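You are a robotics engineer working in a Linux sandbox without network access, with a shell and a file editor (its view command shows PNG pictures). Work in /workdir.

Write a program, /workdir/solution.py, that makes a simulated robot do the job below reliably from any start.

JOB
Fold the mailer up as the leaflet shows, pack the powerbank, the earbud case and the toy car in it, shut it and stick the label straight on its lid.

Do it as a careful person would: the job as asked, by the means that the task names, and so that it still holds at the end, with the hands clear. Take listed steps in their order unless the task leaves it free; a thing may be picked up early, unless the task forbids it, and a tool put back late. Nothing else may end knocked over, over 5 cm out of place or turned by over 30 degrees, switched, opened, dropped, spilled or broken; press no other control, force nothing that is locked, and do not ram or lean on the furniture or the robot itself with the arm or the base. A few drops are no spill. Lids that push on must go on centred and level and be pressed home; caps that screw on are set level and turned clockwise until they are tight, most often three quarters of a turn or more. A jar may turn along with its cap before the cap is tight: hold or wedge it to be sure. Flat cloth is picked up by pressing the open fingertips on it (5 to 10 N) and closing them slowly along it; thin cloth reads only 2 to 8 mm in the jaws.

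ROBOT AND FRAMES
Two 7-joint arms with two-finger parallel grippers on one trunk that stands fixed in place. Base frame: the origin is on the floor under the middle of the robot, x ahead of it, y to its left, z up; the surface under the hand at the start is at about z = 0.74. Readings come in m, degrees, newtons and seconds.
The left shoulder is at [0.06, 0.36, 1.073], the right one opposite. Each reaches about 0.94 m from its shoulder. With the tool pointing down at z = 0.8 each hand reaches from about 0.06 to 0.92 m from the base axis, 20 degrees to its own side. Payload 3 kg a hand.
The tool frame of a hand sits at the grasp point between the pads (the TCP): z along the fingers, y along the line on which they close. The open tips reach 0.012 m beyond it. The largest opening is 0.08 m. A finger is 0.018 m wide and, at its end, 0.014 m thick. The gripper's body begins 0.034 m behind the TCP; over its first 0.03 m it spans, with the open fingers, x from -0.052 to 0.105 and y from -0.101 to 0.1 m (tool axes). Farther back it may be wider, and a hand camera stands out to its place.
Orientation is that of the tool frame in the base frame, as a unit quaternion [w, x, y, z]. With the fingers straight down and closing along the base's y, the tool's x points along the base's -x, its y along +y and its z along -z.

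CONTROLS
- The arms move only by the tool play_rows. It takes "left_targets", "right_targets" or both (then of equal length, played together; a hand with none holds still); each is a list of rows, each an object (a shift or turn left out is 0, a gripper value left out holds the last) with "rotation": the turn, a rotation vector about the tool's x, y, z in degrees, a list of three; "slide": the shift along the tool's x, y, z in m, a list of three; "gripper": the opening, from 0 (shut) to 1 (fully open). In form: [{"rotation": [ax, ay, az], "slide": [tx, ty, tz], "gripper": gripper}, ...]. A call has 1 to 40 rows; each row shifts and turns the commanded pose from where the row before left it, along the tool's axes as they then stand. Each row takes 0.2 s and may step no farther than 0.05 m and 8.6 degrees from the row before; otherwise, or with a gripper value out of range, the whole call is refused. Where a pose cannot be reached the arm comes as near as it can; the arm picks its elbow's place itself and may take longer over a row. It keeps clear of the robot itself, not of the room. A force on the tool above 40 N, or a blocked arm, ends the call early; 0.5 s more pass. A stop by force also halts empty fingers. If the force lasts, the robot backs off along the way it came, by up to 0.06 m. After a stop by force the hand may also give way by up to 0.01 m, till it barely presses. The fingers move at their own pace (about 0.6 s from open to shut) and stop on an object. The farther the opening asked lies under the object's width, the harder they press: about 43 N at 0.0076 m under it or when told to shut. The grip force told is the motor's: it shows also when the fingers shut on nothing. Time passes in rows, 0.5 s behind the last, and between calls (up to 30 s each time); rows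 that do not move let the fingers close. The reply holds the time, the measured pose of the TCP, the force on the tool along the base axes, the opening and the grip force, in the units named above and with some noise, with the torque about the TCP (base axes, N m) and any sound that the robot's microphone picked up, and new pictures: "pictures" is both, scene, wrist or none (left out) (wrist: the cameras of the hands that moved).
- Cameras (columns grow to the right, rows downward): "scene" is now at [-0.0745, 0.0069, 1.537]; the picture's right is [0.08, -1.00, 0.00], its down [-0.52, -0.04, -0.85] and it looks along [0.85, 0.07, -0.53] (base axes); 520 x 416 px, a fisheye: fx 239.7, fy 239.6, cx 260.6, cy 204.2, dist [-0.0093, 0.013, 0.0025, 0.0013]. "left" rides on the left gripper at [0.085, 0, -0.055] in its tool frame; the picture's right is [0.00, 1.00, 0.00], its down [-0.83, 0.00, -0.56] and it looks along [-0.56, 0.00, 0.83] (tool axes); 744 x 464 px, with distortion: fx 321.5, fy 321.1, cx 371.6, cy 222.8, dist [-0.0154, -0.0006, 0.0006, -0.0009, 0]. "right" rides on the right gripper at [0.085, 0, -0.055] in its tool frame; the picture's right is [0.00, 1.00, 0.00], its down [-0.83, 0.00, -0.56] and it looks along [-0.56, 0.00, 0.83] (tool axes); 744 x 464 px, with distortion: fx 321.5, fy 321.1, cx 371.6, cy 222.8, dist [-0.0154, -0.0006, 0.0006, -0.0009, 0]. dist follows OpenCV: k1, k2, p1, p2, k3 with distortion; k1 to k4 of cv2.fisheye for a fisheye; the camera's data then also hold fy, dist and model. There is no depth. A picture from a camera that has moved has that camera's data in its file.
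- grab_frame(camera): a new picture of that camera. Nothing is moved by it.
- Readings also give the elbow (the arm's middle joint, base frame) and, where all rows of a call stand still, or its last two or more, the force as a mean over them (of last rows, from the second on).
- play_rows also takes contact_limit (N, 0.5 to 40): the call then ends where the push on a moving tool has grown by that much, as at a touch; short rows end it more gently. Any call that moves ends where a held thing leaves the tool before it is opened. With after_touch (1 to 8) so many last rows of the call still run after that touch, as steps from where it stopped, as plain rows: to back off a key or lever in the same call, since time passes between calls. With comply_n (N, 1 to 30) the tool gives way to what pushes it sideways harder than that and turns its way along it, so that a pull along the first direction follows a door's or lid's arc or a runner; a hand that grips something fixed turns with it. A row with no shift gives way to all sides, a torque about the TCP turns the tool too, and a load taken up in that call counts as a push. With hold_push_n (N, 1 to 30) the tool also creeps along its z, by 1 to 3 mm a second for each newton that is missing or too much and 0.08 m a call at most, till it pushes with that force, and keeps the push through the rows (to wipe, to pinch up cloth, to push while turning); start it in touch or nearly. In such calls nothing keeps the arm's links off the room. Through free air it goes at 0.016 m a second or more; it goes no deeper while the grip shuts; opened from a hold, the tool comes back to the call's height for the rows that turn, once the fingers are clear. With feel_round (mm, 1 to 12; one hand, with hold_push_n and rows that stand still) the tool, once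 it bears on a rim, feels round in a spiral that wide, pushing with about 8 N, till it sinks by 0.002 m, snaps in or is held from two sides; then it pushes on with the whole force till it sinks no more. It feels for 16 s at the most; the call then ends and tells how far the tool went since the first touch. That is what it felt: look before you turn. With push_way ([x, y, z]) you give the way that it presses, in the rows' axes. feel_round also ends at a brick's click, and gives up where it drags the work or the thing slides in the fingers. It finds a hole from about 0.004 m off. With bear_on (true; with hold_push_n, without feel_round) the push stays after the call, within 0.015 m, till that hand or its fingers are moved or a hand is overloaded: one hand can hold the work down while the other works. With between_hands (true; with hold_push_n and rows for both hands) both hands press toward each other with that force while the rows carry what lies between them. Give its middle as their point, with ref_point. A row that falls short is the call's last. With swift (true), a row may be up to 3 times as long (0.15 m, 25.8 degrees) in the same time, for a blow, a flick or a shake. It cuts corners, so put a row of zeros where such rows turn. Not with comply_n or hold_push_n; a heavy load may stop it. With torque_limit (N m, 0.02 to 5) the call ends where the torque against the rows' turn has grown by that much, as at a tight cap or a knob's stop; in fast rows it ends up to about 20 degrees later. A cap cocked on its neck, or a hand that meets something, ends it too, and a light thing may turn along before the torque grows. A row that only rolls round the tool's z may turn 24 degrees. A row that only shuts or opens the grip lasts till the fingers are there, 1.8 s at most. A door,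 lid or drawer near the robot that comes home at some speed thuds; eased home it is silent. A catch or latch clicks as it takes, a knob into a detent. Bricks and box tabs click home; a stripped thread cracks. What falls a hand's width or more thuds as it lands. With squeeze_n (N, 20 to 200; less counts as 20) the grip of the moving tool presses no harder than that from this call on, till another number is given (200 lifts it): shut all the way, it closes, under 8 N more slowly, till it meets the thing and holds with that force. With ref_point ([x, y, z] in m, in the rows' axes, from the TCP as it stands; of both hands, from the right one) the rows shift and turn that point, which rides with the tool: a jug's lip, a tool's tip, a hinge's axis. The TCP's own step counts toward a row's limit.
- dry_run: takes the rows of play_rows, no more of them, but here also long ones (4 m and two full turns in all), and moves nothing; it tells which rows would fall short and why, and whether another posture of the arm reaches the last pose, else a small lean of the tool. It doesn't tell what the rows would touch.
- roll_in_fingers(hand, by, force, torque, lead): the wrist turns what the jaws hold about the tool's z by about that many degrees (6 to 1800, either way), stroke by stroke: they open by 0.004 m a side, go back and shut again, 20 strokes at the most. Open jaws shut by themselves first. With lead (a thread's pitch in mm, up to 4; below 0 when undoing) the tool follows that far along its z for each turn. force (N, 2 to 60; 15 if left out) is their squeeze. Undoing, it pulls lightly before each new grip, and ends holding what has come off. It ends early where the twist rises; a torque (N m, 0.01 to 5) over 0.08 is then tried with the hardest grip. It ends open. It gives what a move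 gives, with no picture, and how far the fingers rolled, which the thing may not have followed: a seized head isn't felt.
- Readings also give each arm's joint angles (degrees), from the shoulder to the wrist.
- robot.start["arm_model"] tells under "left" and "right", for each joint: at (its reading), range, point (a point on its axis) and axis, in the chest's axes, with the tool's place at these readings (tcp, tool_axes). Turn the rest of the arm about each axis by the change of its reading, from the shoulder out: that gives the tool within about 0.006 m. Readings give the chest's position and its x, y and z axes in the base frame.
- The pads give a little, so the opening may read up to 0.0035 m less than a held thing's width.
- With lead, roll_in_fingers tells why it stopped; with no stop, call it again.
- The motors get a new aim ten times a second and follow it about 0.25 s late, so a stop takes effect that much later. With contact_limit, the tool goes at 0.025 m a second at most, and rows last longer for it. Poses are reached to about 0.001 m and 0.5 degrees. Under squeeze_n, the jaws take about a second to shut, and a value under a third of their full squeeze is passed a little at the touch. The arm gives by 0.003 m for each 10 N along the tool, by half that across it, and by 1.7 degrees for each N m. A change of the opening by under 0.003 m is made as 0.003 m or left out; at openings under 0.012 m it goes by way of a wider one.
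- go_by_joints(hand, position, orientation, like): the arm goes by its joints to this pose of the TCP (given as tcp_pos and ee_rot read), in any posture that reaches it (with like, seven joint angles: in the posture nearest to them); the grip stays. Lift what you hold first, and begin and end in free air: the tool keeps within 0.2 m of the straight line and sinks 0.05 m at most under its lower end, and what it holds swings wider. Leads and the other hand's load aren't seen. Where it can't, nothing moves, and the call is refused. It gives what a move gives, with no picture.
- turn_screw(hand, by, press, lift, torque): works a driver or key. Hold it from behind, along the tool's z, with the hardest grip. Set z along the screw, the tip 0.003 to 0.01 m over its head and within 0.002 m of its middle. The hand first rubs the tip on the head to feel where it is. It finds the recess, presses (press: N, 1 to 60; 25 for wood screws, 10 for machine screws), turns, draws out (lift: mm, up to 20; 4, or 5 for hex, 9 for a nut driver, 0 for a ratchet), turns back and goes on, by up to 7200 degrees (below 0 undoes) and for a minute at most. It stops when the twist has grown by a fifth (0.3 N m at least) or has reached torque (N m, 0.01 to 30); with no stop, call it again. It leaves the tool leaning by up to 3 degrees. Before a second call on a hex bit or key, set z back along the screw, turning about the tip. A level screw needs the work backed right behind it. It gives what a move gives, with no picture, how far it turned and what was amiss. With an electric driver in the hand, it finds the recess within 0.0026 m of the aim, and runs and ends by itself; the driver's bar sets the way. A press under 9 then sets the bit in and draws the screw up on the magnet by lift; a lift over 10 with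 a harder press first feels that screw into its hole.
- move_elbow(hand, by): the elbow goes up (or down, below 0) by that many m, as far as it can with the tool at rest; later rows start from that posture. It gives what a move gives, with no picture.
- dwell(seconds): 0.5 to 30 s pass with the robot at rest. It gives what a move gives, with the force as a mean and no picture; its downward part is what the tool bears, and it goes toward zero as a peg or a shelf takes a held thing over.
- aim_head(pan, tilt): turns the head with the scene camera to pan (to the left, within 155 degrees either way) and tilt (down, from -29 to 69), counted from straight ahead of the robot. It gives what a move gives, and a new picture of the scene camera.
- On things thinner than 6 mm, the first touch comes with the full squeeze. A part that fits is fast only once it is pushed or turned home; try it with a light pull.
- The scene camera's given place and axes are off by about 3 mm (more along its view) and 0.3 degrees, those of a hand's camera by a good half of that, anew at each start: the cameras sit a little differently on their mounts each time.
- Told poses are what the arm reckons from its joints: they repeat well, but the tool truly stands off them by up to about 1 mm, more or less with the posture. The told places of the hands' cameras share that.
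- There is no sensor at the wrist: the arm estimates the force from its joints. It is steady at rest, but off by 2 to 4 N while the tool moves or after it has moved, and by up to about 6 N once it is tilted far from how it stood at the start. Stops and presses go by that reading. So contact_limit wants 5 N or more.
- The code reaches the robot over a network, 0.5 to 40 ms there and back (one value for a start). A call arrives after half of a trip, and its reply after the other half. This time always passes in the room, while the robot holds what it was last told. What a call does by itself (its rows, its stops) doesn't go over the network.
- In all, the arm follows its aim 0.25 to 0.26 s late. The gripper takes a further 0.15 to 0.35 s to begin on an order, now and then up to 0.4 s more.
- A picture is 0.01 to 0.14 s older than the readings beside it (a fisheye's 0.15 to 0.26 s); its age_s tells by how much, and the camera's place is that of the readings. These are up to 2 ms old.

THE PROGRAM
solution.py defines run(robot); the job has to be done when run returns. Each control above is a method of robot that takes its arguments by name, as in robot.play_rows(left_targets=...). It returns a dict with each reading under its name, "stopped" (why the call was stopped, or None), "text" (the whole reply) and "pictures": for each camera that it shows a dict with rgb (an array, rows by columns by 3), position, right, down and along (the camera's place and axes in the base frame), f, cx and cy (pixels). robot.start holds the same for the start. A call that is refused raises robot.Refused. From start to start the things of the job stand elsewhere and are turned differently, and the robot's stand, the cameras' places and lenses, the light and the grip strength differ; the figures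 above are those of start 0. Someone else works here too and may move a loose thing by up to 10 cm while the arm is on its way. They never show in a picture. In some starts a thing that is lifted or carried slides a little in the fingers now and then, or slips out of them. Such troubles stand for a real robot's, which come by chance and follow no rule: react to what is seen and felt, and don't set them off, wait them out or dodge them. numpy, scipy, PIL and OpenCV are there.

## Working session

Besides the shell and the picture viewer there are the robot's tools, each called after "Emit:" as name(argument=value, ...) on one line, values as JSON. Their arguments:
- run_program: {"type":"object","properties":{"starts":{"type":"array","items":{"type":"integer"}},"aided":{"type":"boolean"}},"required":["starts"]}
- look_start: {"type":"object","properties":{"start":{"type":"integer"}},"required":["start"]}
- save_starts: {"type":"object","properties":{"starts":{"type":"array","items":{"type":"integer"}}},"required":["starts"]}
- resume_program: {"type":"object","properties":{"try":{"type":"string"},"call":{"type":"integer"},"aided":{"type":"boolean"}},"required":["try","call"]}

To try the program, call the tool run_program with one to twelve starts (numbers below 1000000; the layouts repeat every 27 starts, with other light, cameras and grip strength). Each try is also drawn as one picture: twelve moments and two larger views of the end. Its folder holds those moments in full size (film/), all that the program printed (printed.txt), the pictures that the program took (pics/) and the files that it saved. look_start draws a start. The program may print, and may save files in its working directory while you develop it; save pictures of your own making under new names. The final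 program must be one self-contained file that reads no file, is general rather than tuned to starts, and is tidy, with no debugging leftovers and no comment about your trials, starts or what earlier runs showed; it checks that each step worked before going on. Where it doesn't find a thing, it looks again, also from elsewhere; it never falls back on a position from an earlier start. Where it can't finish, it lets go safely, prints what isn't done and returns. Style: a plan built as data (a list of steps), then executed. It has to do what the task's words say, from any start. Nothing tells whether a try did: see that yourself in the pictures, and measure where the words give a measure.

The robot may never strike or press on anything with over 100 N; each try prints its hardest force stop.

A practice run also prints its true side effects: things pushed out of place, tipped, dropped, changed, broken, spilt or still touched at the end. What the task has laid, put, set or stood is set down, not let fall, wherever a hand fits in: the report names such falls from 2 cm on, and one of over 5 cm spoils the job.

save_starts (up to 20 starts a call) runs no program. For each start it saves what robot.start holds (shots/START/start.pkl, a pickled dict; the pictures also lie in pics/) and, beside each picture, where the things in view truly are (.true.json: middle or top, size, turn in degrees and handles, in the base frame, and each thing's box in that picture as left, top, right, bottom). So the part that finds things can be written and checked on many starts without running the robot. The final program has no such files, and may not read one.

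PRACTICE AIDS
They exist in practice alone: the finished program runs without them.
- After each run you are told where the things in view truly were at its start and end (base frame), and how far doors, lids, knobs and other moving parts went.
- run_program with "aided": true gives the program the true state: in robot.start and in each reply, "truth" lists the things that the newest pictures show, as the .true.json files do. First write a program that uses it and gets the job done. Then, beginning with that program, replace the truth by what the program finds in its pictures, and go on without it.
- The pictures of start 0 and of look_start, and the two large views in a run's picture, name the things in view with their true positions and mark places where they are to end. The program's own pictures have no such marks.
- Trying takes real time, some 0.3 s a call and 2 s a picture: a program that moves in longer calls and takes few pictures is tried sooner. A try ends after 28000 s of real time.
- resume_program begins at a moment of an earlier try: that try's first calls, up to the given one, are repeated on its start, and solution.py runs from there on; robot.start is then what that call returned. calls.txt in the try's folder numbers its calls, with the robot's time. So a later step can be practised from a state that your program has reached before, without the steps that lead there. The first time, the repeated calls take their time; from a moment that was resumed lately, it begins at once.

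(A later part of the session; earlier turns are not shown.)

```bash
cd /workdir && cat src/f_fold.py src/g_pack.py
```

```text
# ----------------------------------------------------------------------------------- folding the box

BESIDE = tool((270, -30, 130), 0, 10)
BACK_CREASE = np.array([0, 59, MID])


def hold_down(hand, u, v, force, yaw=90, lean=0, gap=OPEN, above=100):
    """Pin the card to the table with the fingertips; the push lasts until the hand moves on."""
    def over(height):
        return tool((u, v, CARD + height), yaw, lean, at=(9 if lean else 0, 0, TIP), gap=gap)

    hand.go(over(above), over(20))
    hand.go(over(4), pace=8)
    hand.go(over(-force * GIVE), pace=1.2)


def front_grip(u, lean=0, depth=52):
    """Poses of jaws that straddle the front wall from above, by the wall's angle."""
    def grip(angle, height=depth, gap=0):
        point = (u, -59 - height * cosd(angle), MID + height * sind(angle))
        return tool(point, 90, lean, angle - 90, (0, 0, 0), gap)
    return grip


def take_front_wall(hand, grip, angle):
    hand.go(grip(angle, 85, 36).moved(50 * Z), grip(angle, 85, 36))
    hand.go(grip(angle, gap=36), pace=10)
    hand.pinch()


def leave_front_wall(hand, grip, angle):
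    hand.grip(32)
    hand.go(grip(angle, 85, 32), grip(angle, 85, 32).moved(40 * Z))


def slide_box(job, goal):
    """Slide the half-folded box by its front wall to a place where there is room for the next fold."""
    off = goal.inverse() * job.box
    if np.linalg.norm(off.p) > 15 or abs(off.yaw) > 5:
        hand, grip, angle = job.hand(RIGHT), front_grip(30, depth=54), job.angles['front wall']
        take_front_wall(hand, grip, angle)
        job.box = hand.frame = goal
        hand.go(grip(angle, 54.5), pace=10)
        leave_front_wall(hand, grip, angle)


def under_front_wall(v, w, lean=7):
    return tool((-25, v, w), -8, lean, at=(-9, 47, TIP), gap=OPEN)


def lift_front_wall(job):
    """Catch the front wall from below, where it overhangs the table, and give it a first bend."""
    hand, holder = job.hands(RIGHT)
    hold_down(holder, 74, 84, 26, lean=14)
    hand.go(under_front_wall(-130, 100), under_front_wall(-130, -6))
    hand.follow(lambda a: under_front_wall(-59 - 61 * cosd(a), 63 * sind(a) - ramp(a, 40, 70, 6, 9)),
                sweep(0, 69, 3), pace=4)
    hand.follow(lambda a: under_front_wall(-59 - 63 * cosd(a), 63 * sind(a) - 12), sweep(60, 30, 10), pace=10)
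    hand.go(under_front_wall(-132, 12), under_front_wall(-132, 90), pace=15)
    holder.rise(60)


def crease_front_wall(job):
    """Fold the front wall far over, as the card springs half of the way back."""
    def on_face(a):
        reach = ramp(a, 90, 140, 55, 50)
        v, w = -59 - reach * cosd(a) - MID * sind(a), MID + reach * sind(a) - MID * cosd(a)
        return under_front_wall(v, w, ramp(a, 110, 140, 7, 4))

    hand, holder = job.hands(RIGHT)
    hold_down(holder, 50, 200, 26, lean=8)
    hand.go(under_front_wall(-132, 100), under_front_wall(-130, 10))
    hand.follow(lambda a: under_front_wall(-59 - 62 * cosd(a), 63 * sind(a) - 8), sweep(17, 87, 5), pace=6)
    hand.follow(on_face, [*sweep(95, 125, 5), *sweep(127, 143, 2)], pace=6)
    hand.follow(on_face, sweep(143, 53, 10), pace=10)
    hand.go(under_front_wall(-120, 90))
    holder.rise(60)


def start_back_crease(job):
    """Swing the base up against the pinned lid, so that the back wall afterwards stands off the table."""
    hand, holder = job.hands(RIGHT)
    grip, angle = front_grip(85, lean=6), job.angles['front wall']
    swung = partial(grip(angle).turned, BACK_CREASE, -X)
    hold_down(holder, 86, 159, 18)
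    take_front_wall(hand, grip, angle)
    hand.follow(swung, sweep(2, 64, 2))
    hand.follow(swung, sweep(61, 1, 3))
    holder.follow(partial(holder.aim.turned, BACK_CREASE, X), sweep(1, 23, 2), pace=5)
    holder.rise(80)
    hand.follow(swung, sweep(2, 18, 2))
    hand.grip(40)
    hand.go(grip(angle, 100, 40).turned(BACK_CREASE, -X, 18))


def under_lid(angle, bend=10, below=0, out=0):
    """Shut fingers reaching in from the side under the far end of the lid, by the back wall's angle."""
    slope = angle + bend
    clear = (11.7 if slope < 90 else -15.3) * cosd(slope) + FINGER * sind(slope) + MID + below
    v = 59 + 63 * cosd(angle) + 137 * cosd(slope) + clear * sind(slope)
    w = MID + 63 * sind(angle) + 137 * sind(slope) - clear * cosd(slope)
    return tool((87 + out, v, w), -90, 50, at=(0, 0, -3), gap=0)


def crease_back_wall(job):
    """Carry the lid up and over the base, which folds the back wall."""
    hand, holder = job.hands(LEFT)
    rest = job.angles['back wall'] + 4
    hand.go(tool((220, 130, 190), gap=0), tool((180, 230, 170), -90, 40))
    hold_down(holder, 40, -32, 18, yaw=0, above=140)
    hand.go(under_lid(rest, 0, 12, 40), under_lid(rest, 0, 12), pace=15)
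    hand.follow(under_lid, sweep(rest - 8, 89, 3), pace=12)
    hand.follow(under_lid, sweep(87, 27, 5), pace=20)
    holder.rise(80)
    hold_down(holder, 215, 0, 22, gap=74, above=80)
    hand.follow(under_lid, [*sweep(30, 120, 3), *sweep(123, 137, 2)], pace=12)
    hand.follow(under_lid, sweep(133, 48, 5), pace=20)
    hand.go(under_lid(48, out=90))
    hand.go(tool((260, 60, 180)))
    holder.rise(100)


def on_ear(end, wall, ear, reach=43):
    """A point low on an ear's outer face, and the way in which the ear is pushed there."""
    up, inward = np.array([0, end * cosd(wall), sind(wall)]), np.array([0, -end * sind(wall), cosd(wall)])
    way = cosd(ear) * inward - sind(ear) * X
    return np.array([100, 59 * end, MID]) + 17 * up + reach * (cosd(ear) * X + sind(ear) * inward) - MID * way, way


def crease_ears(job, side):
    """Fold both ears of one side flat onto their walls, so that they come to rest at right angles."""
    def at_back_ear(ear, yields=7):
        point, way = on_ear(BACK, job.angles['back wall'] + yields * cosd(ear), ear, ramp(ear, 0, 60, 48, 43))
        if not yields:
            return pushing(point, way, 0, 6, 0, 44, -1)
        return pushing(point, way, ramp(ear, 35, 125, 90, 0), ramp(ear, 30, 100, 25, 6), ramp(ear, 0, 90, 20, 0), 44, -1)

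    def at_front_ear(ear, yields=9):
        point, way = on_ear(FRONT, job.angles['front wall'] + yields * cosd(ear), ear)
        return pushing(point, way, 0, 20, ramp(ear, 30, 90, -10, 0), 0)

    hand, holder = job.hands(side)
    hold_down(holder, 200, 0, 22, lean=8, gap=74)
    hand.go(at_back_ear(0).moved((25, 0, 90)), at_back_ear(-20).moved((25, 0, 5)))
    hand.go(at_back_ear(-20).moved((4, 0, 0)), pace=15)
    hand.follow(at_back_ear, sweep(-10, 171, 5), pace=8)
    hand.follow(partial(at_back_ear, yields=0), sweep(162, 70, 10), pace=15)
    hand.rise(90, pace=15)
    hand.go(at_front_ear(-40).moved(90 * Z), at_front_ear(-40).moved(55 * Z))
    hand.go(at_front_ear(-40), at_front_ear(-20), pace=15)
    hand.follow(at_front_ear, sweep(-15, 171, 5), pace=8)
    hand.follow(partial(at_front_ear, yields=0), sweep(162, 65, 10), pace=15)
    hand.rise(90, pace=15)
    holder.rise(60)


def on_side_panel(wall, roll, reach):
    """A point on the underside of a side panel's inner wall, and the way in which it is pushed there."""
    def ray(angle):
        return np.array([cosd(angle), 0, sind(angle)])

    way = ray(wall + roll + 90)
    ridge = np.array([103, 0, MID]) + 63 * ray(wall) + 7 * ray(wall + roll / 2)
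    return ridge + reach * ray(wall + roll) - MID * way, way


def under_side_panel(wall, roll=0, out=0):
    return tool(on_side_panel(wall, roll, 61)[0] + (out, -38, 0), -90, 45, at=(9, 47, -5), gap=OPEN)


def behind_side_panel(wall, roll=12, reach=45):
    point, way = on_side_panel(wall, roll, reach)
    lean = ramp(wall, 45, 90, 45, 14) - ramp(roll, 12, 80, 0, 14)
    return pushing(point + Y * ramp(wall, 45, 80, -38, 0), way, ramp(wall, 45, 88, -90, 0), lean, 0, OPEN, 1)


def wait_beside_panel(hand):
    hand.go(BESIDE, under_side_panel(45, out=70), under_side_panel(14, out=28))


def raise_flat_panel(hand, holder, top):
    """Tip the held box back, slip a finger under the side panel, set the box down and bring the panel up."""
    tipped = partial(holder.aim.turned, np.array([0, 59, 0]), -X)
    holder.follow(tipped, sweep(0, 16, 2))
    hand.go(under_side_panel(14), pace=10)
    holder.follow(tipped, sweep(16, -0.5, 1.5))
    hand.go(*[under_side_panel(a, ramp(a, 13, 30, 0, 12)) for a in sweep(14, 35, 3)],
            *map(behind_side_panel, sweep(39, top, 3)), pace=8)


def crease_side_wall(job, side):
    """Fold a side panel up once; it then stays high enough to be caught without tipping the box."""
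    hand, holder = job.hands(side)
    grip, angle = front_grip(24), job.angles['front wall']
    wait_beside_panel(hand)
    take_front_wall(holder, grip, angle)
    holder.follow(grip, sweep(angle, angle + 14, 3))
    raise_flat_panel(hand, holder, 87)
    hand.go(*[behind_side_panel(a, ramp(a, 40, 87, 0, 12)) for a in sweep(84, 32, 4)],
            under_side_panel(28, out=40), pace=12)
    holder.follow(grip, sweep(angle + 14, angle + 2, 3))
    leave_front_wall(holder, grip, angle)
    hand.go(under_side_panel(45, out=70), BESIDE)


def over_inner_wall(roll):
    """Open jaws astride the side wall, one fingertip steering the inner wall down into the box."""
    def ray(angle):
        return np.array([-sind(angle), 0, cosd(angle)])

    ridge = np.array([103, 0, 63 + MID]) + 7 * ray(np.interp(roll, [90, 135, 155, 178], [70, 100, 100, 60]))
    point = ridge + ramp(roll, 90, 150, 46, 38) * ray(roll) + MID * ray(roll - 90)
    lean = np.interp(roll, [100, 150, 160, 180], [0, 15, 15, 0])
    gap = (ramp(roll, 100, 135, 130, 105) - point[0] + 17.5 * sind(lean)) / cosd(lean) + max(0, 20 * sind(lean) - 2)
    gap = min(gap, OPEN)
    return tool(point, 0, -lean, at=(0, gap / 2, TIP), gap=gap)


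def roll_over(hand):
    """Roll the upright side panel over the ears, squeeze it double and push its tabs into their slots."""
    hand.follow(lambda roll: behind_side_panel(91, roll, np.interp(roll, [12, 80, 90], [45, 53, 51])),
                sweep(15, 90, 5), pace=8)
    hand.follow(over_inner_wall, sweep(93, 150, 3))
    hand.follow(over_inner_wall, sweep(152, 180, 2))
    hand.pinch(5, 16)
    for _ in range(6):
        if 'click' in hand.arms.reply['text']:
            break
        hand.rise(-2, pace=1)
    hand.grip(40)
    hand.rise(110)


def wedge(u, v, w):
    """Shut fingers lying almost flat, reaching in from the side."""
    point = np.array([u, v, w])
    return tool(point, -90, 77, at=(-9, 0, 4), gap=0).turned(point, Z, -13)


def lock_first_side(job, side):
    """One hand keeps front and back wall upright by the far ears, while the other rolls its side wall over."""
    def on_back_ear(angle, lift=0):
        return wedge(102, 59 - FINGER + radius * cosd(angle), MID + radius * sind(angle) + lift)

    hand, holder = job.hands(side)
    grip, angle = front_grip(30), job.angles['front wall']
    radius, upright = 66.3, 132.7
    holder.go(tool((215, -20, 140), 0, 10, gap=0), wedge(170, 0, 90))
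    take_front_wall(hand, grip, angle)
    hand.follow(partial(grip, height=51.5), sweep(angle, 92, 3.5))
    holder.go(on_back_ear(96, 8), pace=10)
    holder.follow(lambda a: on_back_ear(a, ramp(a, upright - 8, upright, 0, 1)), sweep(96, upright, 1.3), pace=2)
    leave_front_wall(hand, grip, 90)
    seat = holder.measured.p[2] - on_back_ear(upright).p[2]
    wait_beside_panel(hand)
    hand.go(under_side_panel(16))
    # Easing off lets the walls lean out a little, so that the side panel passes the lid's wing.
    holder.go(on_back_ear(upright, seat + 3.2), pace=1)
    holder.go(on_back_ear(upright, seat - 3), pace=1)
    hand.go(*map(under_side_panel, sweep(16, 34, 3)),
            *[behind_side_panel(a, ramp(a, 40, 87, 0, 12)) for a in sweep(39, 90, 3)], pace=8)
    roll_over(hand)
    holder.go(wedge(105, 0, 62), wedge(170, 0, 90), BESIDE)


def lock_second_side(job, side):
    hand, holder = job.hands(side)
    grip, angle = front_grip(72, lean=36, depth=53), job.angles['front wall'] - 1
    wait_beside_panel(hand)
    take_front_wall(holder, grip, angle)
    raise_flat_panel(hand, holder, 90)
    roll_over(hand)
    leave_front_wall(holder, grip, angle)


# ------------------------------------------------------------------------------------------- packing

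def is_packed(job, thing):
    """Whether the left hand's camera sees the thing inside the folded box."""
    view = TopView(job.eyes.picture('left'), job.box.p, (200, 250), 2, CARD + thing.size[2])
    inside = view.painted([job.box.outer(rectangle(-93, 93, -57, 57))])
    area = (view.masks[thing.colour] & inside).sum() * view.cell ** 2
    return job.angles['left inner wall'] > 60 and area > 0.4 * thing.size[0] * thing.size[1]


def pack(job, thing, u):
    """Bring a thing in from the side, below the open lid, and set it down as deep as the hand fits."""
    job.hand(RIGHT).go(tool((300, 0, 250), 80))
    hand = job.hand(LEFT)
    hand.go(tool((290, -15, max(hand.aim.p[2], CARRY))))
    lowest = 23.5 if thing is POWERBANK else 25.5
    carry(job, thing, job.box, [(290, -15, CARRY), (-u, -15, CARRY), (-u, 1, 90), (-u, 1, 45), (-u, 1, lowest)])
    hand.go(tool((-u, -15, 200), pitch=12, gap=OPEN))
    if not is_packed(job, thing):
        job.things[thing] = job.find(thing)
        raise Trouble(f'the {thing.name} is not in the box')
```

```bash
cd /workdir && cat src/h_shut.py src/i_label.py src/j_plan.py; ls dev; cat dev/lib.py dev/ed.py; cat last sheet
```

```text
# ---------------------------------------------------------------------------------- shutting the lid

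LID_CREASE = np.array([0, 60, 63 + MID])
FLAP_CREASE = LID_CREASE + 114.5 * Z


def crease_flap(job):
    """Pinch the tuck flap from the side and turn it forward."""
    def on_flap(angle, gap=0, out=0):
        pose = tool(FLAP_CREASE + (78 + out, 0, 42 + 0.3 * out), -90, 84, at=(0, 0, 0), gap=gap)
        pose = pose.turned(FLAP_CREASE, X, angle).moved(-Z * ramp(angle, 0, 10, 0, 1.2))
        return pose.turned(LID_CREASE, X, job.lid_tilt + ramp(angle, 0, 15, 0, 9))

    hand = job.hand(RIGHT)
    hand.go(tool((250, 0, 220), 0, 20), on_flap(0, 50, 50))
    hand.go(on_flap(0, 50), pace=20)
    hand.pinch()
    hand.follow(on_flap, sweep(4, 92, 4))
    hand.follow(on_flap, sweep(92, 47, 5))
    hand.grip(24)
    hand.go(on_flap(45, 24, 50), tool((250, 0, 220), 0, 20))


def on_wing(angle, height, reach):
    """A point on the outer face of a wing of the upright lid."""
    along, outward = np.array([cosd(angle), -sind(angle), 0]), np.array([sind(angle), cosd(angle), 0])
    return LID_CREASE + (92, -0.5, height) + reach * along + MID * outward


def crease_wing(job, side):
    """Curl a wing forward with one finger while the other backs the lid; the other hand holds the box."""
    def curling(angle, out=0, lid_yields=0):
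        edge = ramp(angle, 85, 95, FINGER, 0)
        point = on_wing(angle, 78, 36 + edge)
        gap = LID_CREASE[1] - point[1] + ramp(angle, 90, 115, 17.5, 2.5) if angle > 90 else 54
        forward = np.interp(angle, [0, 20, 50, 95], [0, lid_yields, lid_yields, 0])
        return tool(point + (out, -forward, 0), -90, 75, at=(9, -gap / 2 - edge, TIP), gap=gap)

    def on_side_wall(w):
        return tool((100, -38 - 0.15 * (w - 44), w), pitch=-12, at=(0, 0, 0), gap=34)

    hand, holder = job.hands(side)
    away = tool((230, -60, 150), gap=34)
    holder.go(away, on_side_wall(110), on_side_wall(75))
    holder.go(on_side_wall(44), pace=10)
    holder.pinch(5, 14)
    hand.go(tool((260, 20, 220), 0, 20), tool((240, 90, 200), -45, 30), curling(-20, 50), curling(-20))
    hand.follow(partial(curling, lid_yields=10), sweep(-10, 104, 5))
    hand.go(*map(curling, sweep(96, 32, 8)), curling(25, 50), tool((250, 30, 200), -15, 30))
    holder.grip(34)
    holder.go(on_side_wall(100), away)


def tuck_wings(job):
    """Squeeze both wings in and bring the lid half down, until they are caught between the side walls."""
    def on_lid(wing, lid=0, back=0, gap=52):
        point = on_wing(wing, 80, 36)
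        pose = tool(point, -90, 90, at=(0, -gap / 2, TIP + back), gap=gap)
        return pose.turned(point, Z, 18).turned(point, X, 53).turned(LID_CREASE, X, lid)

    def both(poses):
        together(hands, [poses, poses])

    hands = job.hands(RIGHT)
    away = tool((240, 40, 190), -15, 30)
    both([away, on_lid(30, back=50, gap=62)])
    both([on_lid(30, back=back, gap=62) for back in (30, 10, 0)])
    both([on_lid(wing, gap=62) for wing in sweep(34, 98, 4.3)])
    both([on_lid(98)])
    both([on_lid(98, lid) for lid in sweep(2, 50, 2.3)])
    both([on_lid(wing, 50) for wing in sweep(95, 78, 3.5)])
    both([on_lid(78, 50, back, 75) for back in (0, 3, 6, 10, 20, 40, 60, 80)])
    both([on_lid(78, 50, 100).moved(40 * Z), away])


def shut_lid(job):
    """Bend the flap in between two fingers, lead it behind the front wall and press the lid home."""
    def ray(angle):
        return np.array([0, -sind(angle), cosd(angle)])

    def on_lid(lid):
        return crease + 80 * ray(lid) + MID * ray(lid - 90)

    def pressing(lid, pitch=0, gap=60):
        return tool(on_lid(lid), 90, 0, pitch, (0, -gap / 2, TIP), gap)

    def bending(lid, flap):
        span = crease + 114.5 * ray(lid) + 33 * ray(lid + flap) + MID * ray(lid + flap - 90) - on_lid(lid)
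        return pressing(lid, np.degrees(np.arctan2(span[2], -span[1])), np.linalg.norm(span))

    def behind_box(v, back=0):
        point = np.array([64, v, 56])
        return tool(point, -90, 76, at=(9, -FINGER, TIP + back), gap=0).turned(point, Z, -20)

    hand, backstop = job.hands(RIGHT)
    crease = np.array([-15, 59, 63 + MID])
    backstop.go(tool((240, 60, 150), -45, 30, gap=0), behind_box(80, 60), behind_box(70))
    backstop.go(behind_box(61.5), pace=3)
    hand.go(bending(35, 50).moved(70 * Z), bending(35, 50).moved(10 * Z))
    hand.follow(lambda lid: bending(lid, 50), sweep(35, 50, 3), pace=5)
    hand.follow(partial(bending, 50), sweep(52, 111, 2.9))
    hand.follow(lambda lid: bending(lid, ramp(lid, 64, 70, 111, 108)), sweep(51, 70, 1))
    hand.follow(lambda t: bending(70 + 6 * t, 108 - 40 * t), sweep(0.1, 1, 0.1))
    backstop.go(behind_box(70), behind_box(80, 80), tool((240, 60, 150), -45, 30))
    hand.follow(pressing, (80, 88, 91), pace=1.5)
    hand.go(pressing(93), pace=1)
    hand.follow(pressing, sweep(90, 72, 2))
    hand.rise(60)


# ----------------------------------------------------------------------------------------- labelling

LID_TOP = 63.4
LABEL_PLACE = 1                                       # v of the label's middle on the lid
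PEELING_POSTURES = ((96, -72, -115, 141, -141, 24, -32), (114, 74, -65, 155, 149, 32, 28), (50, 22, 0, 130, -100, 35, 52))
LAYING_POSTURE = (50, 22, 0, 130, -100, 35, 52)


def at_label(v, w, gap=0, roll=90):
    """Jaws that point ahead and down, one above the other."""
    return tool((0, v, w), roll, pitch=-45, gap=gap)


def on_label(u, v, height):
    """Shut fingers that come down on the lid from behind and outside."""
    point = np.array([u, v, LID_TOP + height])
    return tool(point, 90, 30, at=(9, 0, TIP), gap=0).turned(point, Z, 40)


def see_label(job):
    """Measure the label on the feeder from close above."""
    for _ in range(3):
        hand = job.hand(RIGHT, on_table(*job.label.p[:2]))
        hand.go(tool((0, 30, 260), gap=OPEN), tool((0, 30, 170), pitch=10))
        picture = job.eyes.picture('right')
        seen = find_block(picture, LABEL, FEEDER_TOP, middle=job.label.p, half=(170, 170), cell=1)
        seen = seen and refine_label(picture, seen.moved(FEEDER_TOP * Z))
        job.label = on_table(*seen.p[:2], seen.yaw) if seen else job.find(LABEL, FEEDER_TOP)
        if seen:
            return
    raise Trouble('the label is not to be seen on the feeder')


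def peel_label(job):
    """Pinch the end of the label that juts out of the feeder and lift it off."""
    see_label(job)
    hand = job.hand(RIGHT, job.label)
    way = [(-55, 78), (-28, 78), (-22, 110), (0, 190)]
    for posture in PEELING_POSTURES:
        for roll in (90, -90):
            try:
                hand.swing(at_label(-50, 170, roll=roll), posture)
            except Trouble:
                continue
            if hand.can_reach([at_label(v, w, roll=roll) for v, w in way]):
                break
        else:
            continue
        break
    grip = partial(at_label, roll=roll)
    hand.go(grip(-55, 78, 30), pace=20)
    hand.go(grip(-28, 78, 30), pace=5)
    hand.go(grip(-26, 81, 16), grip(-26, 81, 16), grip(-25, 84, 16))
    hand.grip(0)
    hand.go(grip(-24, 92), grip(-20, 110), pace=3)
    hand.go(grip(0, 190), pace=12)


def lay_label(job):
    """Check how the label hangs, touch its far edge down on the lid and roll it on toward the fingers."""
    def rolled(slope):
        far_edge = np.array([0, LABEL_PLACE + 43, LID_TOP + 1.1])
        reach = free - 2.3 * ((48 - slope) / 38) ** 2
        return straight.moved(far_edge + reach * np.array([0, -cosd(slope), sind(slope)]) - tips)

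    hand, helper = job.hands(RIGHT)
    roll = 90 if hand.aim.R[2, 1] < 0 else -90
    job.measure(job.angles, [], cameras=('left',))
    helper.go(on_label(120, 110, 90).opened(OPEN))
    hand.swing(at_label(-10, 200, roll=roll), LAYING_POSTURE[:6] + (LAYING_POSTURE[6] + roll - 90,))
    hand.go(at_label(-10, 150, roll=roll), pace=12)
    tips = np.array([0, -10, 150])
    label = Pose(tips + 27 * Y).turned(tips, X, -50)
    label = refine_label(job.eyes.picture('left'), job.box * label, (16, 8, 4, 3), hanging=True)
    if not label:
        raise Trouble('the label is not in the fingers')
    label = job.box.inverse() * label
    free = 43 - label.inner(tips)[1]
    straight = hand.aim.turned(tips, label.R[:, 2], np.degrees(np.arcsin(label.R[0, 1])))
    straight = straight.moved(X * label.inner(tips)[0])
    hand.go(rolled(48).moved(12 * Z), pace=8)
    hand.follow(rolled, sweep(48, 9, 3), pace=3)
    helper.go(on_label(60, 70, 50), on_label(18, LABEL_PLACE + 30, 8), pace=15)
    helper.go(on_label(18, LABEL_PLACE + 30, -3.5), pace=1.2)
    hand.go(*[rolled(9).moved(gap / 2 * np.array([0, cosd(45), sind(45)])).opened(gap) for gap in (8, 14, 20, 20, 20)])
    start = hand.aim
    hand.go(start.moved((0, -7, 3)), start.moved((0, -37, 6)), pace=2)
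    hand.go(start.moved((0, -47, 34)), start.moved((120, -40, 110)), pace=20)
    helper.rise(20, pace=5)


def press_label(job):
    """Press the label on along its whole length."""
    hand = job.hand(LEFT)
    for v in (30, 0, -30):
        def over(height):
            return tool((0, LABEL_PLACE + v, LID_TOP + height), gap=20)

        hand.go(over(25))
        hand.go(over(5), pace=6)
        hand.go(over(-4.5), pace=1.2)
        hand.go(over(25), pace=6)


def check_label(job):
    for camera in SIDE.values():
        picture = job.eyes.picture(camera)
        label = refine_label(picture, job.box * Pose((0, LABEL_PLACE, LID_TOP)), (12, 6, 3))
        if label and abs(wrap(label.yaw - job.box.yaw)) < 5:
            return
    raise Trouble('the label does not lie flat and straight on the lid')


# ------------------------------------------------------------------------------------------ the plan

# `creases` gives, for each crease that a step moves, the least, usual and greatest angle that it may leave.
Step = namedtuple('Step', 'name action creases', defaults=(None,))


def ears_in(side):
    return {f'{SIDE[side]} {end} ear': (78, 88, 125) for end in END.values()}


def side_locked(side):
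    return {f'{SIDE[side]} outer wall': (84, 90, 96), f'{SIDE[side]} wall top': (0, 80, 180),
            f'{SIDE[side]} inner wall': (60, 99, 140), 'front wall': (78, 88, 98), 'back wall': (78, 89, 98)}


PLAN = [
    Step('survey the table', survey),
    Step('clear the work area', clear_work_area),
    Step('lay the blank square at the edge', square_blank),
    Step('lift the front wall', lift_front_wall, {'front wall': (12, 26, 120)}),
    Step('crease the front wall', crease_front_wall, {'front wall': (52, 71, 120)}),
    Step('make room behind the blank', lambda job: slide_box(job, job.room.for_back_fold), {}),
    Step('start the back crease', start_back_crease, {'back wall': (8, 16, 120)}),
    Step('crease the back wall', crease_back_wall, {'back wall': (48, 66, 120)}),
    Step('make room beside the box', lambda job: slide_box(job, job.room.for_work), {}),
    Step('fold the right ears in', partial(crease_ears, side=RIGHT), ears_in(RIGHT)),
    Step('fold the left ears in', partial(crease_ears, side=LEFT), ears_in(LEFT)),
    Step('crease the right wall', partial(crease_side_wall, side=RIGHT), {'right outer wall': (22, 40, 96)}),
    Step('roll the right wall over', partial(lock_first_side, side=RIGHT), side_locked(RIGHT)),
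    Step('roll the left wall over', partial(lock_second_side, side=LEFT), side_locked(LEFT)),
    Step('pack the powerbank', partial(pack, thing=POWERBANK, u=4), {}),
    Step('pack the earbud case', partial(pack, thing=EARBUD_CASE, u=-42), {}),
    Step('pack the toy car', partial(pack, thing=TOY_CAR, u=46), {}),
    Step('crease the tuck flap', crease_flap, {'tuck flap': (30, 46, 100)}),
    Step('crease the right wing', partial(crease_wing, side=RIGHT), {'right lid wing': (34, 50, 100)}),
    Step('crease the left wing', partial(crease_wing, side=LEFT), {'left lid wing': (34, 50, 100)}),
    Step('tuck the wings in', tuck_wings,
         {'lid': (20, 40, 96), 'right lid wing': (75, 85, 110), 'left lid wing': (75, 85, 110)}),
    Step('shut the lid', shut_lid, {'lid': (85, 91, 98), 'tuck flap': (70, 88, 120)}),
    Step('peel the label off', peel_label),
    Step('lay the label on the lid', lay_label, {}),
    Step('press the label on', press_label, {'lid': (85, 91, 98)}),
    Step('check the label', check_label),
]


def perform(job, step):
    """Do one step and check in pictures that the creases stand as they should."""
    step.action(job)
    if step.creases is not None:
        job.look({name: usual for name, (_, usual, _) in step.creases.items()})
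        for name, (least, _, greatest) in step.creases.items():
            if not least <= job.angles[name] <= greatest:
                raise Trouble(f'the {name} stands at {job.angles[name]:.0f} degrees')


def run(robot):
    job = Job(robot)
    for step in PLAN:
        perform(job, step)
arm.py
base.py
boxed.py
e1.py
e2.py
e3.py
e4.py
e5.py
ed.py
fold.py
k1.py
k2.py
kin.py
lay.pkl
lay.py
lay2.py
lay3.py
lib.py
m1.py
m2.py
mk
mock.py
mrun.py
t.py
t_room.py
top.py
vis.py
import sys,glob,pickle,json,time,os; sys.path.insert(0,'/workdir/dev')
for _f in sorted(glob.glob('/workdir/src/*.py')): exec(compile(open(_f).read(),_f,'exec'))
from vis import loadpic
np.set_printoptions(precision=1,suppress=True,linewidth=200)
LAY=pickle.load(open('/workdir/dev/lay.pkl','rb'))
def pic(path): return Picture(loadpic(path),Pose((0,0,0)))
def err(f,t,per=180,off=90):
    return None if f is None else np.array([*(f.p[:2]-np.array(t[:2])*1000),wrap(f.yaw+off-t[2],per)]).round().astype(int).tolist()
def sub(path,*pairs):
    p='/workdir/src/'+path if '/' not in path else path; s=open(p).read()
    for a,b in zip(pairs[::2],pairs[1::2]):
        assert s.count(a)>=1,('missing',a); s=s.replace(a,b)
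    open(p,'w').write(s)
def cut(path,a,b,new=''):
    p='/workdir/src/'+path if '/' not in path else path; s=open(p).read(); i=s.index(a); j=s.index(b,i+1) if b else len(s)
    open(p,'w').write(s[:i]+new+s[j:])
#!/bin/bash
d=$(ls -d /workdir/runs/* | tail -1); echo $d; date; cat $d/log.txt $d/printed.txt 2>/dev/null| cut -c1-${1:-300}
#!/usr/bin/env python3
# ./sheet cam [n_last] [x0 x1 y0 y1] [scale] [cols] [run]
import sys,glob,cv2,numpy as np,os
a=sys.argv[1:]; d=sorted(glob.glob('/workdir/runs/'+os.environ.get('RUN','')+'*'))[-1]
fs=sorted(glob.glob(d+f'/pics/*_{a[0]}.png'),key=lambda f:int(os.path.basename(f).split('_')[0]))[-int(a[1]):]
x0,x1,y0,y1=map(int,a[2:6]) if len(a)>2 else (0,9999,0,9999); sc=float(a[6]) if len(a)>6 else 1; cols=int(a[7]) if len(a)>7 else 3
ims=[cv2.putText(cv2.resize(cv2.imread(f)[y0:y1,x0:x1],None,fx=sc,fy=sc,interpolation=cv2.INTER_CUBIC),os.path.basename(f),(3,14),0,.5,(0,0,255)) for f in fs]; ims+=[ims[0]*0]*(-len(ims)%cols)
cv2.imwrite('/workdir/v/a.png',np.vstack([np.hstack(ims[i:i+cols]) for i in range(0,len(ims),cols)]))
```

```bash
cd /workdir && cat dev/mk; cat dev/base.py; cat dev/m2.py; cat dev/kin.py; cat dev/vis.py | head -60; ls runs | tail -20; ls runs/044*; tail -5 runs/044*/calls.txt
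```

```text
#!/bin/bash
# dev/mk "step;step"  -> solution.py for an aided real run
cd /workdir; cat dev/base.py dev/fold.py > solution.py
cat >> solution.py <<X

def run(robot):
    b = Bot(robot)
    for n in """$1""".split(';'):
        log('==', n, b.last['clock'])
        T = b.truth('scene left right'); b.F = frame(T['mailer']) if 'mailer' in T else b.F or Fr((.467,.018),-88)
        try: eval(n if '(' in n else n + '(b)')
        except Abort: log(b.last['left_joint angles'], b.last['right_joint angles']); return
X
import numpy as np
import cv2
np.set_printoptions(suppress=True, linewidth=200)
import pickle, re
from scipy.spatial.transform import Rotation as Rot

def log(*a):
    with open('log.txt', 'a') as f: print(*a, file=f)

def unit(v):
    v = np.asarray(v, float)
    return v / np.linalg.norm(v)

def quat_to_mat(q):
    return Rot.from_quat([q[1], q[2], q[3], q[0]]).as_matrix()

def mat_to_quat(R):
    x, y, z, w = Rot.from_matrix(R).as_quat()
    return [float(w), float(x), float(y), float(z)]

def rot(axis, deg):
    return Rot.from_rotvec(unit(axis) * np.radians(deg)).as_matrix()

def sind(a): return np.sin(np.radians(a))
def cosd(a): return np.cos(np.radians(a))
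X, Y, Z = np.eye(3)
DOWN = np.diag([-1.0, 1.0, -1.0])
L, R_ = 'left', 'right'

def extra(r):
    skip = ('stops so far', 'clock', 'left_tcp', 'left_ee', 'left_ft', 'left_w', 'left_g', 'left_j', 'left_el', 'left joints', 'right_tcp', 'right_ee', 'right_ft', 'right_w', 'right_g', 'right_j', 'right_el', 'right joints', 'chest', 'head pan', 'left_mean', 'right_mean', 'left_still', 'right_still')
    return [l[:260] for l in r['text'].split('\n') if not l.startswith(skip)]

HIDE = ('BE', 'FE', 'IW', 'OW', 'WT')
class Abort(Exception): pass
class Bot:
    soft = False
    def __init__(s, robot):
        s.r = robot
        s.last = robot.start
        if 'left_tcp_pos' not in s.last: s.last = robot.dwell(seconds=0.5)
        s.cmd = {h: s.pose(h) for h in ('left', 'right')}
        s.F = None
    def pose(s, h):
        return np.array(s.last[h + '_tcp_pos'], float), quat_to_mat(s.last[h + '_ee_rot'])
    def rows(s, start, poses, grip=None):
        out = []
        p, R = start
        for pz in poses:
            q, S = pz[:2]
            row = {'slide': (R.T @ (q - p)).tolist(), 'rotation': Rot.from_matrix(R.T @ S).as_rotvec(degrees=True).tolist()}
            if grip is not None: row['gripper'] = grip
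            if len(pz) > 2 and pz[2] is not None: row['gripper'] = float(np.clip(pz[2], 0, 1))
            out.append(row)
            p, R = q, S
        return out
    def line(s, a, b, step=0.04, turn=8):
        rv = Rot.from_matrix(a[1].T @ b[1]).as_rotvec()
        n = max(1, int(np.ceil(max(np.linalg.norm(b[0] - a[0]) / step, np.degrees(np.linalg.norm(rv)) / turn))))
        return [(a[0] + (b[0] - a[0]) * k / n, a[1] @ Rot.from_rotvec(rv * k / n).as_matrix()) + tuple(b[2:]) for k in range(1, n + 1)]
    def play(s, paths, grip=None, **kw):
        n = len(next(iter(paths.values())))
        for i in range(0, n, 40):
            args = {h + '_targets': s.rows(s.cmd[h], P[i:i + 40], grip) for h, P in paths.items()}
            s.last = s.r.play_rows(**args, **kw)
            e = extra(s.last)
            if e: log('  !', [l for l in e if 'as much as was asked' not in l] or 'touch')
            if 'left the tool' in (s.last['stopped'] or ''):
                k = i + int(re.search(r'row (\d+)', s.last['stopped']).group(1)) - 1
                s.cmd = {h: s.pose(h) for h in s.cmd}
                return s.play({h: P[k:] for h, P in paths.items()}, grip, **kw)
            if any('out of reach' in l or 'passed its limit' in l for l in e) and not s.soft: s.st('ABORT'); raise Abort
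            bad = s.last['stopped'] or any('short' in l or 'reach' in l for l in e) or 'hold_push_n' in kw
            for h, P in paths.items():
                s.cmd[h] = s.pose(h) if bad else P[i:i + 40][-1][:2]
            if s.last['stopped']: s.cmd = {h: s.pose(h) for h in s.cmd}
            if bad and 'hold_push_n' not in kw: break
        return s.last
    def move(s, h, p, R=None, grip=None, step=0.04, turn=8, **kw):
        a = s.cmd[h]
        b = (np.array(p, float), a[1] if R is None else R)
        return s.play({h: s.line(a, b, step, turn)}, grip, **kw)
    def path(s, h, poses, grip=None, step=0.04, turn=8, **kw):
        a = s.cmd[h]; full = []
        for b in poses:
            b = (np.array(b[0], float),) + tuple(b[1:])
            full += s.line(a, b, step, turn); a = b
        return s.play({h: full}, grip, **kw)
    def grip(s, h, g, **kw):
        return s.play({h: [s.cmd[h]]}, g, **kw)
    def joints(s, h, p, R, like=None):
        s.last = s.r.go_by_joints(hand=h, position=[float(x) for x in p], orientation=mat_to_quat(R), **({'like': like} if like else {}))
        e = extra(s.last)
        if e: log('  !', e)
        s.cmd[h] = (np.array(p), R)
    def press(s, h, n=12, **kw):
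        s.play({h: [s.cmd[h]] * 4}, hold_push_n=n, bear_on=True, **kw)
    def st(s, tag=''):
        f = lambda v, k='%.1f': ' '.join(k % x for x in v)
        log(tag, 't%.0f' % s.last['clock'], *['%s[%s] f[%s] w%.0f' % (h[0].upper(), f(s.F.loc(s.last[h + '_tcp_pos'])), f(s.F.R.T @ s.last[h + '_ft_force'], '%.0f'), s.last[h + '_width'] * 1000) for h in (L, R_)], *['J' + h[0] + '[' + f(s.last[h + '_joint angles'], '%.0f') + ']' for h in (L, R_) if len(s.last[h + '_joint angles'])])
    def truth(s, cam='scene', tag=''):
        T = {}
        for c in cam.split():
            T.update({t['name']: t for t in s.r.grab_frame(camera=c)['truth']})
        ab = lambda n: ''.join(w[0] for w in n.split()[1:]).upper()
        log('     >', tag, ' '.join('%s=%.0f' % (ab(n), t['now']) for n, t in sorted(T.items()) if abs(t.get('now', 0)) > 0.9 and ab(n)[1:] not in HIDE), [T['mailer'][k] for k in ('centre', 'yaw', 'tilt')] if 'mailer' in T else '')
        return T

class Fr:
    def __init__(s, c, yaw, z=0.74):
        s.o = np.array([c[0], c[1], z]); s.R = rot(Z, yaw)
    def p(s, u, v, w): return s.o + s.R @ np.array([u, v, w]) / 1000
    def loc(s, p): return (s.R.T @ (np.array(p) - s.o) * 1000).round(1)
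    def tool(s, z, x):
        z = unit(z); x = np.array(x, float); x = unit(x - z * (x @ z))
        return s.R @ np.stack([x, np.cross(z, x), z], 1)

HAND = {1: R_, -1: L}
def grip_pose(F, tip, yaw=0, lean=0, pitch=0, at=(0, 0, 12), gap=None, side=1):
    """tool point `at` (mm) placed at mailer point tip; for the right hand, mirrored by side=-1.
    yaw 0: camera toward front (y along -u), 90: camera outward; lean: top outward; pitch: top toward lid"""
    R = rot(X, -pitch) @ rot(Y, lean * side) @ rot(Z, yaw * side) @ np.array([[0, -1, 0], [-1, 0, 0], [0, 0, -1.]])
    p = np.array([tip[0] * side, tip[1], tip[2]]) - R @ np.array([at[0], at[1] * side, at[2]])
    return (F.p(*p), F.R @ R, None if gap is None else gap / 80)

def frame(t):
    F = Fr(t['centre'], t['yaw']); return Fr(F.p(0, -59 * (1 - cosd(t['tilt'])), 0), t['yaw'])
"""python3 dev/m2.py from|- "step;step" [k=v ...]   (mock run of src/*.py with truth)"""
import sys,time,os,glob,pickle; sys.path.insert(0,'dev')
import mock, mujoco, arm
src=''.join(open(f).read() for f in sorted(glob.glob('src/*.py')))
exec(compile(src,'solution','exec'))
if 'Eyes' not in globals():
    class Eyes:
        def __init__(s,r): pass
    CREASES=[p[0] for p in mock.panels()[1:]]
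ab=lambda n:''.join(w[0] for w in n.split()).upper()
def measure(self,*a):
    T=self.arms.robot.truth(); t=T[0]
    self.box=on_table(*np.array(t['centre'][:2])*1000+ERR[:2],t['yaw']+ERR[2])*Pose((0,-59*(1-cosd(t['tilt'])),0)); self.angles={x['name'][7:]:x['now'] for x in T[1:]}
    print('    >',' '.join('%s=%.0f'%(ab(n),a) for n,a in self.angles.items() if abs(a)>1),np.array(t['centre'][:2])*1000,t['yaw'],t['tilt'])
Job.measure=measure; Job.is_twisted=lambda s,h:False
def foot(r,t0,F):
    d=mujoco.MjData(r.m); P=[]; Q={h:arm.HOME[h].copy() for h in r.bid}; ext=0
    for t,tag,q in r.film:
        if t<t0: continue
        d.qpos[:]=q; mujoco.mj_kinematics(r.m,d)
        for n,(pts,col) in r.shapes.items():
            if n[:2] in('L.','R.'):
                b=r.m.geom(n).bodyid[0]; P.append(F.inner((d.xpos[b]+pts@d.xmat[b].reshape(3,3).T)*1000))
    P=np.vstack(P); FOOT.setdefault(r.tag,[]).append(P)
FOOT={}
kw={a.split('=')[0]:eval(a.split('=',1)[1]) for a in sys.argv[3:]}
view=kw.pop('view',{}); ERR=kw.pop('err',(0,0,0)); ck=kw.pop('ck','')
os.makedirs('/tmp/ck',exist_ok=True)
if sys.argv[1]=='-':
    r=mock.Mock(**kw); job=Job(r); job.measure(); job.look()
else:
    job=pickle.load(open(f'/tmp/ck/{sys.argv[1]}.pkl','rb')); r=job.arms.robot; job.measure()
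t0=r.d.time
for n in sys.argv[2].split(';'):
    name,*args=n.split(','); print('==',n,'%.0f'%r.d.time); r.tag=n.replace(',','')[:24]; t=time.time(); t1=r.d.time; F=job.box
    try: eval(f'{name}(job,{",".join(args)})'); job.measure if 0 else 0; job.look()
    except Trouble as e: print('TROUBLE',e); break
    finally: print('   ',r.report(),'%.0fs'%(time.time()-t))
    foot(r,t1,F); pickle.dump(job,open(f'/tmp/ck/{ck}{r.tag}.pkl','wb'))
pickle.dump(FOOT,open(f'/tmp/ck/{ck}foot.pkl','wb'))
r.strip('v/a.png',**{'t0':t0+3,'n':16,'scale':750,'size':(400,300),**view})
"""kinematic stand-in: records commanded poses"""
import sys,glob; sys.path.insert(0,'dev')
import mock, arm
exec(compile(''.join(open(f).read() for f in sorted(glob.glob('src/*.py'))),'solution','exec'))
if 'Eyes' not in globals():
    class Eyes:
        def __init__(s,r): pass
    CREASES=[p[0] for p in mock.panels()[1:]]
class Fake:
    class Refused(Exception): pass
    def __init__(s):
        s.P={'left':on_table(500,360)*tool((0,0,300),gap=80),'right':on_table(500,-360)*tool((0,0,300),gap=80)}; s.rec=[]; s.start=s.reply()
    def reply(s):
        r={'stopped':None,'text':'click'}
        for h,p in s.P.items(): r.update({h+'_tcp_pos':p.p/1000,h+'_ee_rot':mock.wq(p.R),h+'_width':.0055,h+'_joint angles':[0]*7})
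        return r
    def play_rows(s,left_targets=None,right_targets=None,**k):
        T={h:t for h,t in (('left',left_targets),('right',right_targets)) if t}
        for i in range(len(next(iter(T.values())))):
            for h,t in T.items():
                assert np.linalg.norm(t[i]['slide'])<=.05 and np.linalg.norm(t[i]['rotation'])<=8.6
                s.P[h]=s.P[h]*Pose(np.array(t[i]['slide'])*1000,rot(t[i]['rotation'],1),t[i].get('gripper',s.P[h].gap/80)*80)
            s.rec.append(dict(s.P))
        s.rec+= [dict(s.P)]*2
        return s.reply()
def points(p):
    P=[np.array(v,float) for k,v in mock.HAND.items()]+[(np.array(v)+[0,p.gap/2,0])*[1,k,1] for v in (mock.TIP,mock.FING) for k in (1,-1)]
    return [p.outer(x) for x in P]
def kin(rec,Q):
    out={'lim':(999,''),'arm':(9,''),'err':(0,'')}
    for i,r in enumerate(rec[::2]):
        C={}
        for h,p in r.items():
            Q[h],e=arm.ik(h,p.p/1000,p.R,Q[h]); mg=arm.margin(Q[h])
            out['lim']=min(out['lim'],(round(mg.min()),f'{h[0]}J{mg.argmin()+1}={Q[h][mg.argmin()]:.0f}@{2*i}')); out['err']=max(out['err'],(round(e*1000),f'{h[0]}@{2*i}')); C[h]=arm.spheres(h,Q[h])
        g,nm=arm.gap(C['left'],C['right']); out['arm']=min(out['arm'],(round(float(g),3),f'{nm}@{2*i}'))
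    return out
STEPS=[('lift_front_wall',{}),('crease_front_wall',{}),('start_back_crease',{'front wall':71}),('crease_back_wall',{'back wall':16}),('crease_ears,1',{'back wall':66}),('crease_ears,-1',{'back wall':56}),
 ('crease_side_wall,1',{'front wall':63}),('lock_first_side,1',{}),('lock_second_side,-1',{'front wall':87,'back wall':87}),('crease_flap',{'back wall':91}),('crease_wing,1',{}),('crease_wing,-1',{}),('tuck_wings',{}),('shut_lid',{'lid':40})]
def go(x,y,steps=STEPS):
    r=Fake(); job=Job(r); job.box=on_table(x,y); job.measure=lambda *a:None
    for n,ang in steps:
        job.angles.update(ang); job.look(); r.rec=[]; name,*args=n.split(',')
        eval(f'{name}(job,{",".join(args)})'); job.look(); yield n,r.rec,job
if __name__=='__main__':
    im=np.full((2,500,900,3),255,np.uint8)
    from scipy.spatial import ConvexHull
    for n,rec,job in go(450,50):
        print(n,len(rec)*.2)
        for k,hmax in enumerate((32,85)):
            m=np.zeros((500,900),np.uint8)
            for r in rec:
                for p in r.values():
                    for P in points(p):
                        P=job.box.inner(P); lo=P[P[:,2]<hmax]; hi=P[P[:,2]>=hmax]
                        if not len(lo): continue
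                        cut=[a+(b-a)*(hmax-a[2])/(b[2]-a[2]) for a in lo for b in hi]
                        A=np.vstack([lo]+cut); cv2.fillConvexPoly(m,cv2.convexHull(np.c_[A[:,0]+450,300-A[:,1]].astype(np.int32)),1)
            col=np.random.randint(0,200,3).tolist()
            for c in cv2.findContours(m,0,1)[0]:
                cv2.drawContours(im[k],[c],0,col); q=c[np.abs(c[:,0,0]-450).argmax(),0]; cv2.putText(im[k],n[-14:],(int(min(q[0],780)),int(q[1])),0,.4,col)
    for k in (0,1):
        for u in range(-400,401,100): cv2.line(im[k],(u+450,0),(u+450,500),(220,220,220))
        for v in range(-200,301,100): cv2.line(im[k],(0,300-v),(900,300-v),(220,220,220))
    cv2.imwrite('v/a.png',np.vstack(im))
    for x,y in ((450,0),(450,150),(540,0),(370,150)):
        print('##',x,y)
        for n,rec,job in go(x,y,STEPS if x>400 else STEPS[:4]):
            Q={h:arm.ik(h,rec[0][h].p/1000,rec[0][h].R,arm.HOME[h],100)[0] for h in arm.HOME}; print(n.ljust(20),*kin(rec,Q).values())
import numpy as np, cv2, pickle, json
def project(pic, P):
    P = np.asarray(P, float)
    d = P - pic['position']
    x, y, z = d @ np.asarray(pic['right']), d @ np.asarray(pic['down']), d @ np.asarray(pic['along'])
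    k = pic['dist']
    if pic['model'] == 'fisheye':
        r = np.hypot(x, y) + 1e-12
        t = np.arctan2(r, z); t2 = t * t
        s = t * (1 + t2 * (k[0] + t2 * (k[1] + t2 * (k[2] + t2 * k[3])))) / r
        a, b = x * s, y * s
    else:
        z = np.maximum(z, 1e-4)
        x, y = x / z, y / z
        r2 = np.minimum(x * x + y * y, 4)
        s = 1 + r2 * (k[0] + r2 * (k[1] + r2 * k[4]))
        a = x * s + 2 * k[2] * x * y + k[3] * (r2 + 2 * x * x)
        b = y * s + k[2] * (r2 + 2 * y * y) + 2 * k[3] * x * y
    return np.stack([pic['f'] * a + pic['cx'], pic['fy'] * b + pic['cy']], -1)
def ortho(pic, c, yaw, z, ur, vr, res):
    u = np.array([np.cos(np.radians(yaw)), np.sin(np.radians(yaw)), 0]); v = np.array([-u[1], u[0], 0])
    U, V = np.meshgrid(np.arange(ur[0], ur[1], res), np.arange(vr[1], vr[0], -res))
    P = np.array([c[0], c[1], z]) + U[..., None] * u + V[..., None] * v
    m = project(pic, P).astype(np.float32)
    return cv2.remap(np.ascontiguousarray(pic['rgb']), m[..., 0], m[..., 1], cv2.INTER_CUBIC)
def loadpic(path):
    p = json.load(open(path.replace('.png', '.json')))
    p['rgb'] = cv2.imread(path)[..., ::-1].copy()
    for k in ('position', 'right', 'down', 'along', 'dist'): p[k] = np.array(p[k])
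    return p
034_start25
035_start25
036_start25
037_start25
038_start25
039_start25
040_start25
041_start25
042_start25
043_start25
044_start25
045_start25
046_start25
047_start25
048_start1
048_start15
048_start16
048_start2
048_start21
048_start25
calls.txt
film
film.png
log.txt
pics
printed.txt
solution.py
430 621.9 s play_rows
431 622.0 s grab_frame
432 622.0 s grab_frame
433 622.0 s grab_frame
434 622.0 s grab_frame
```

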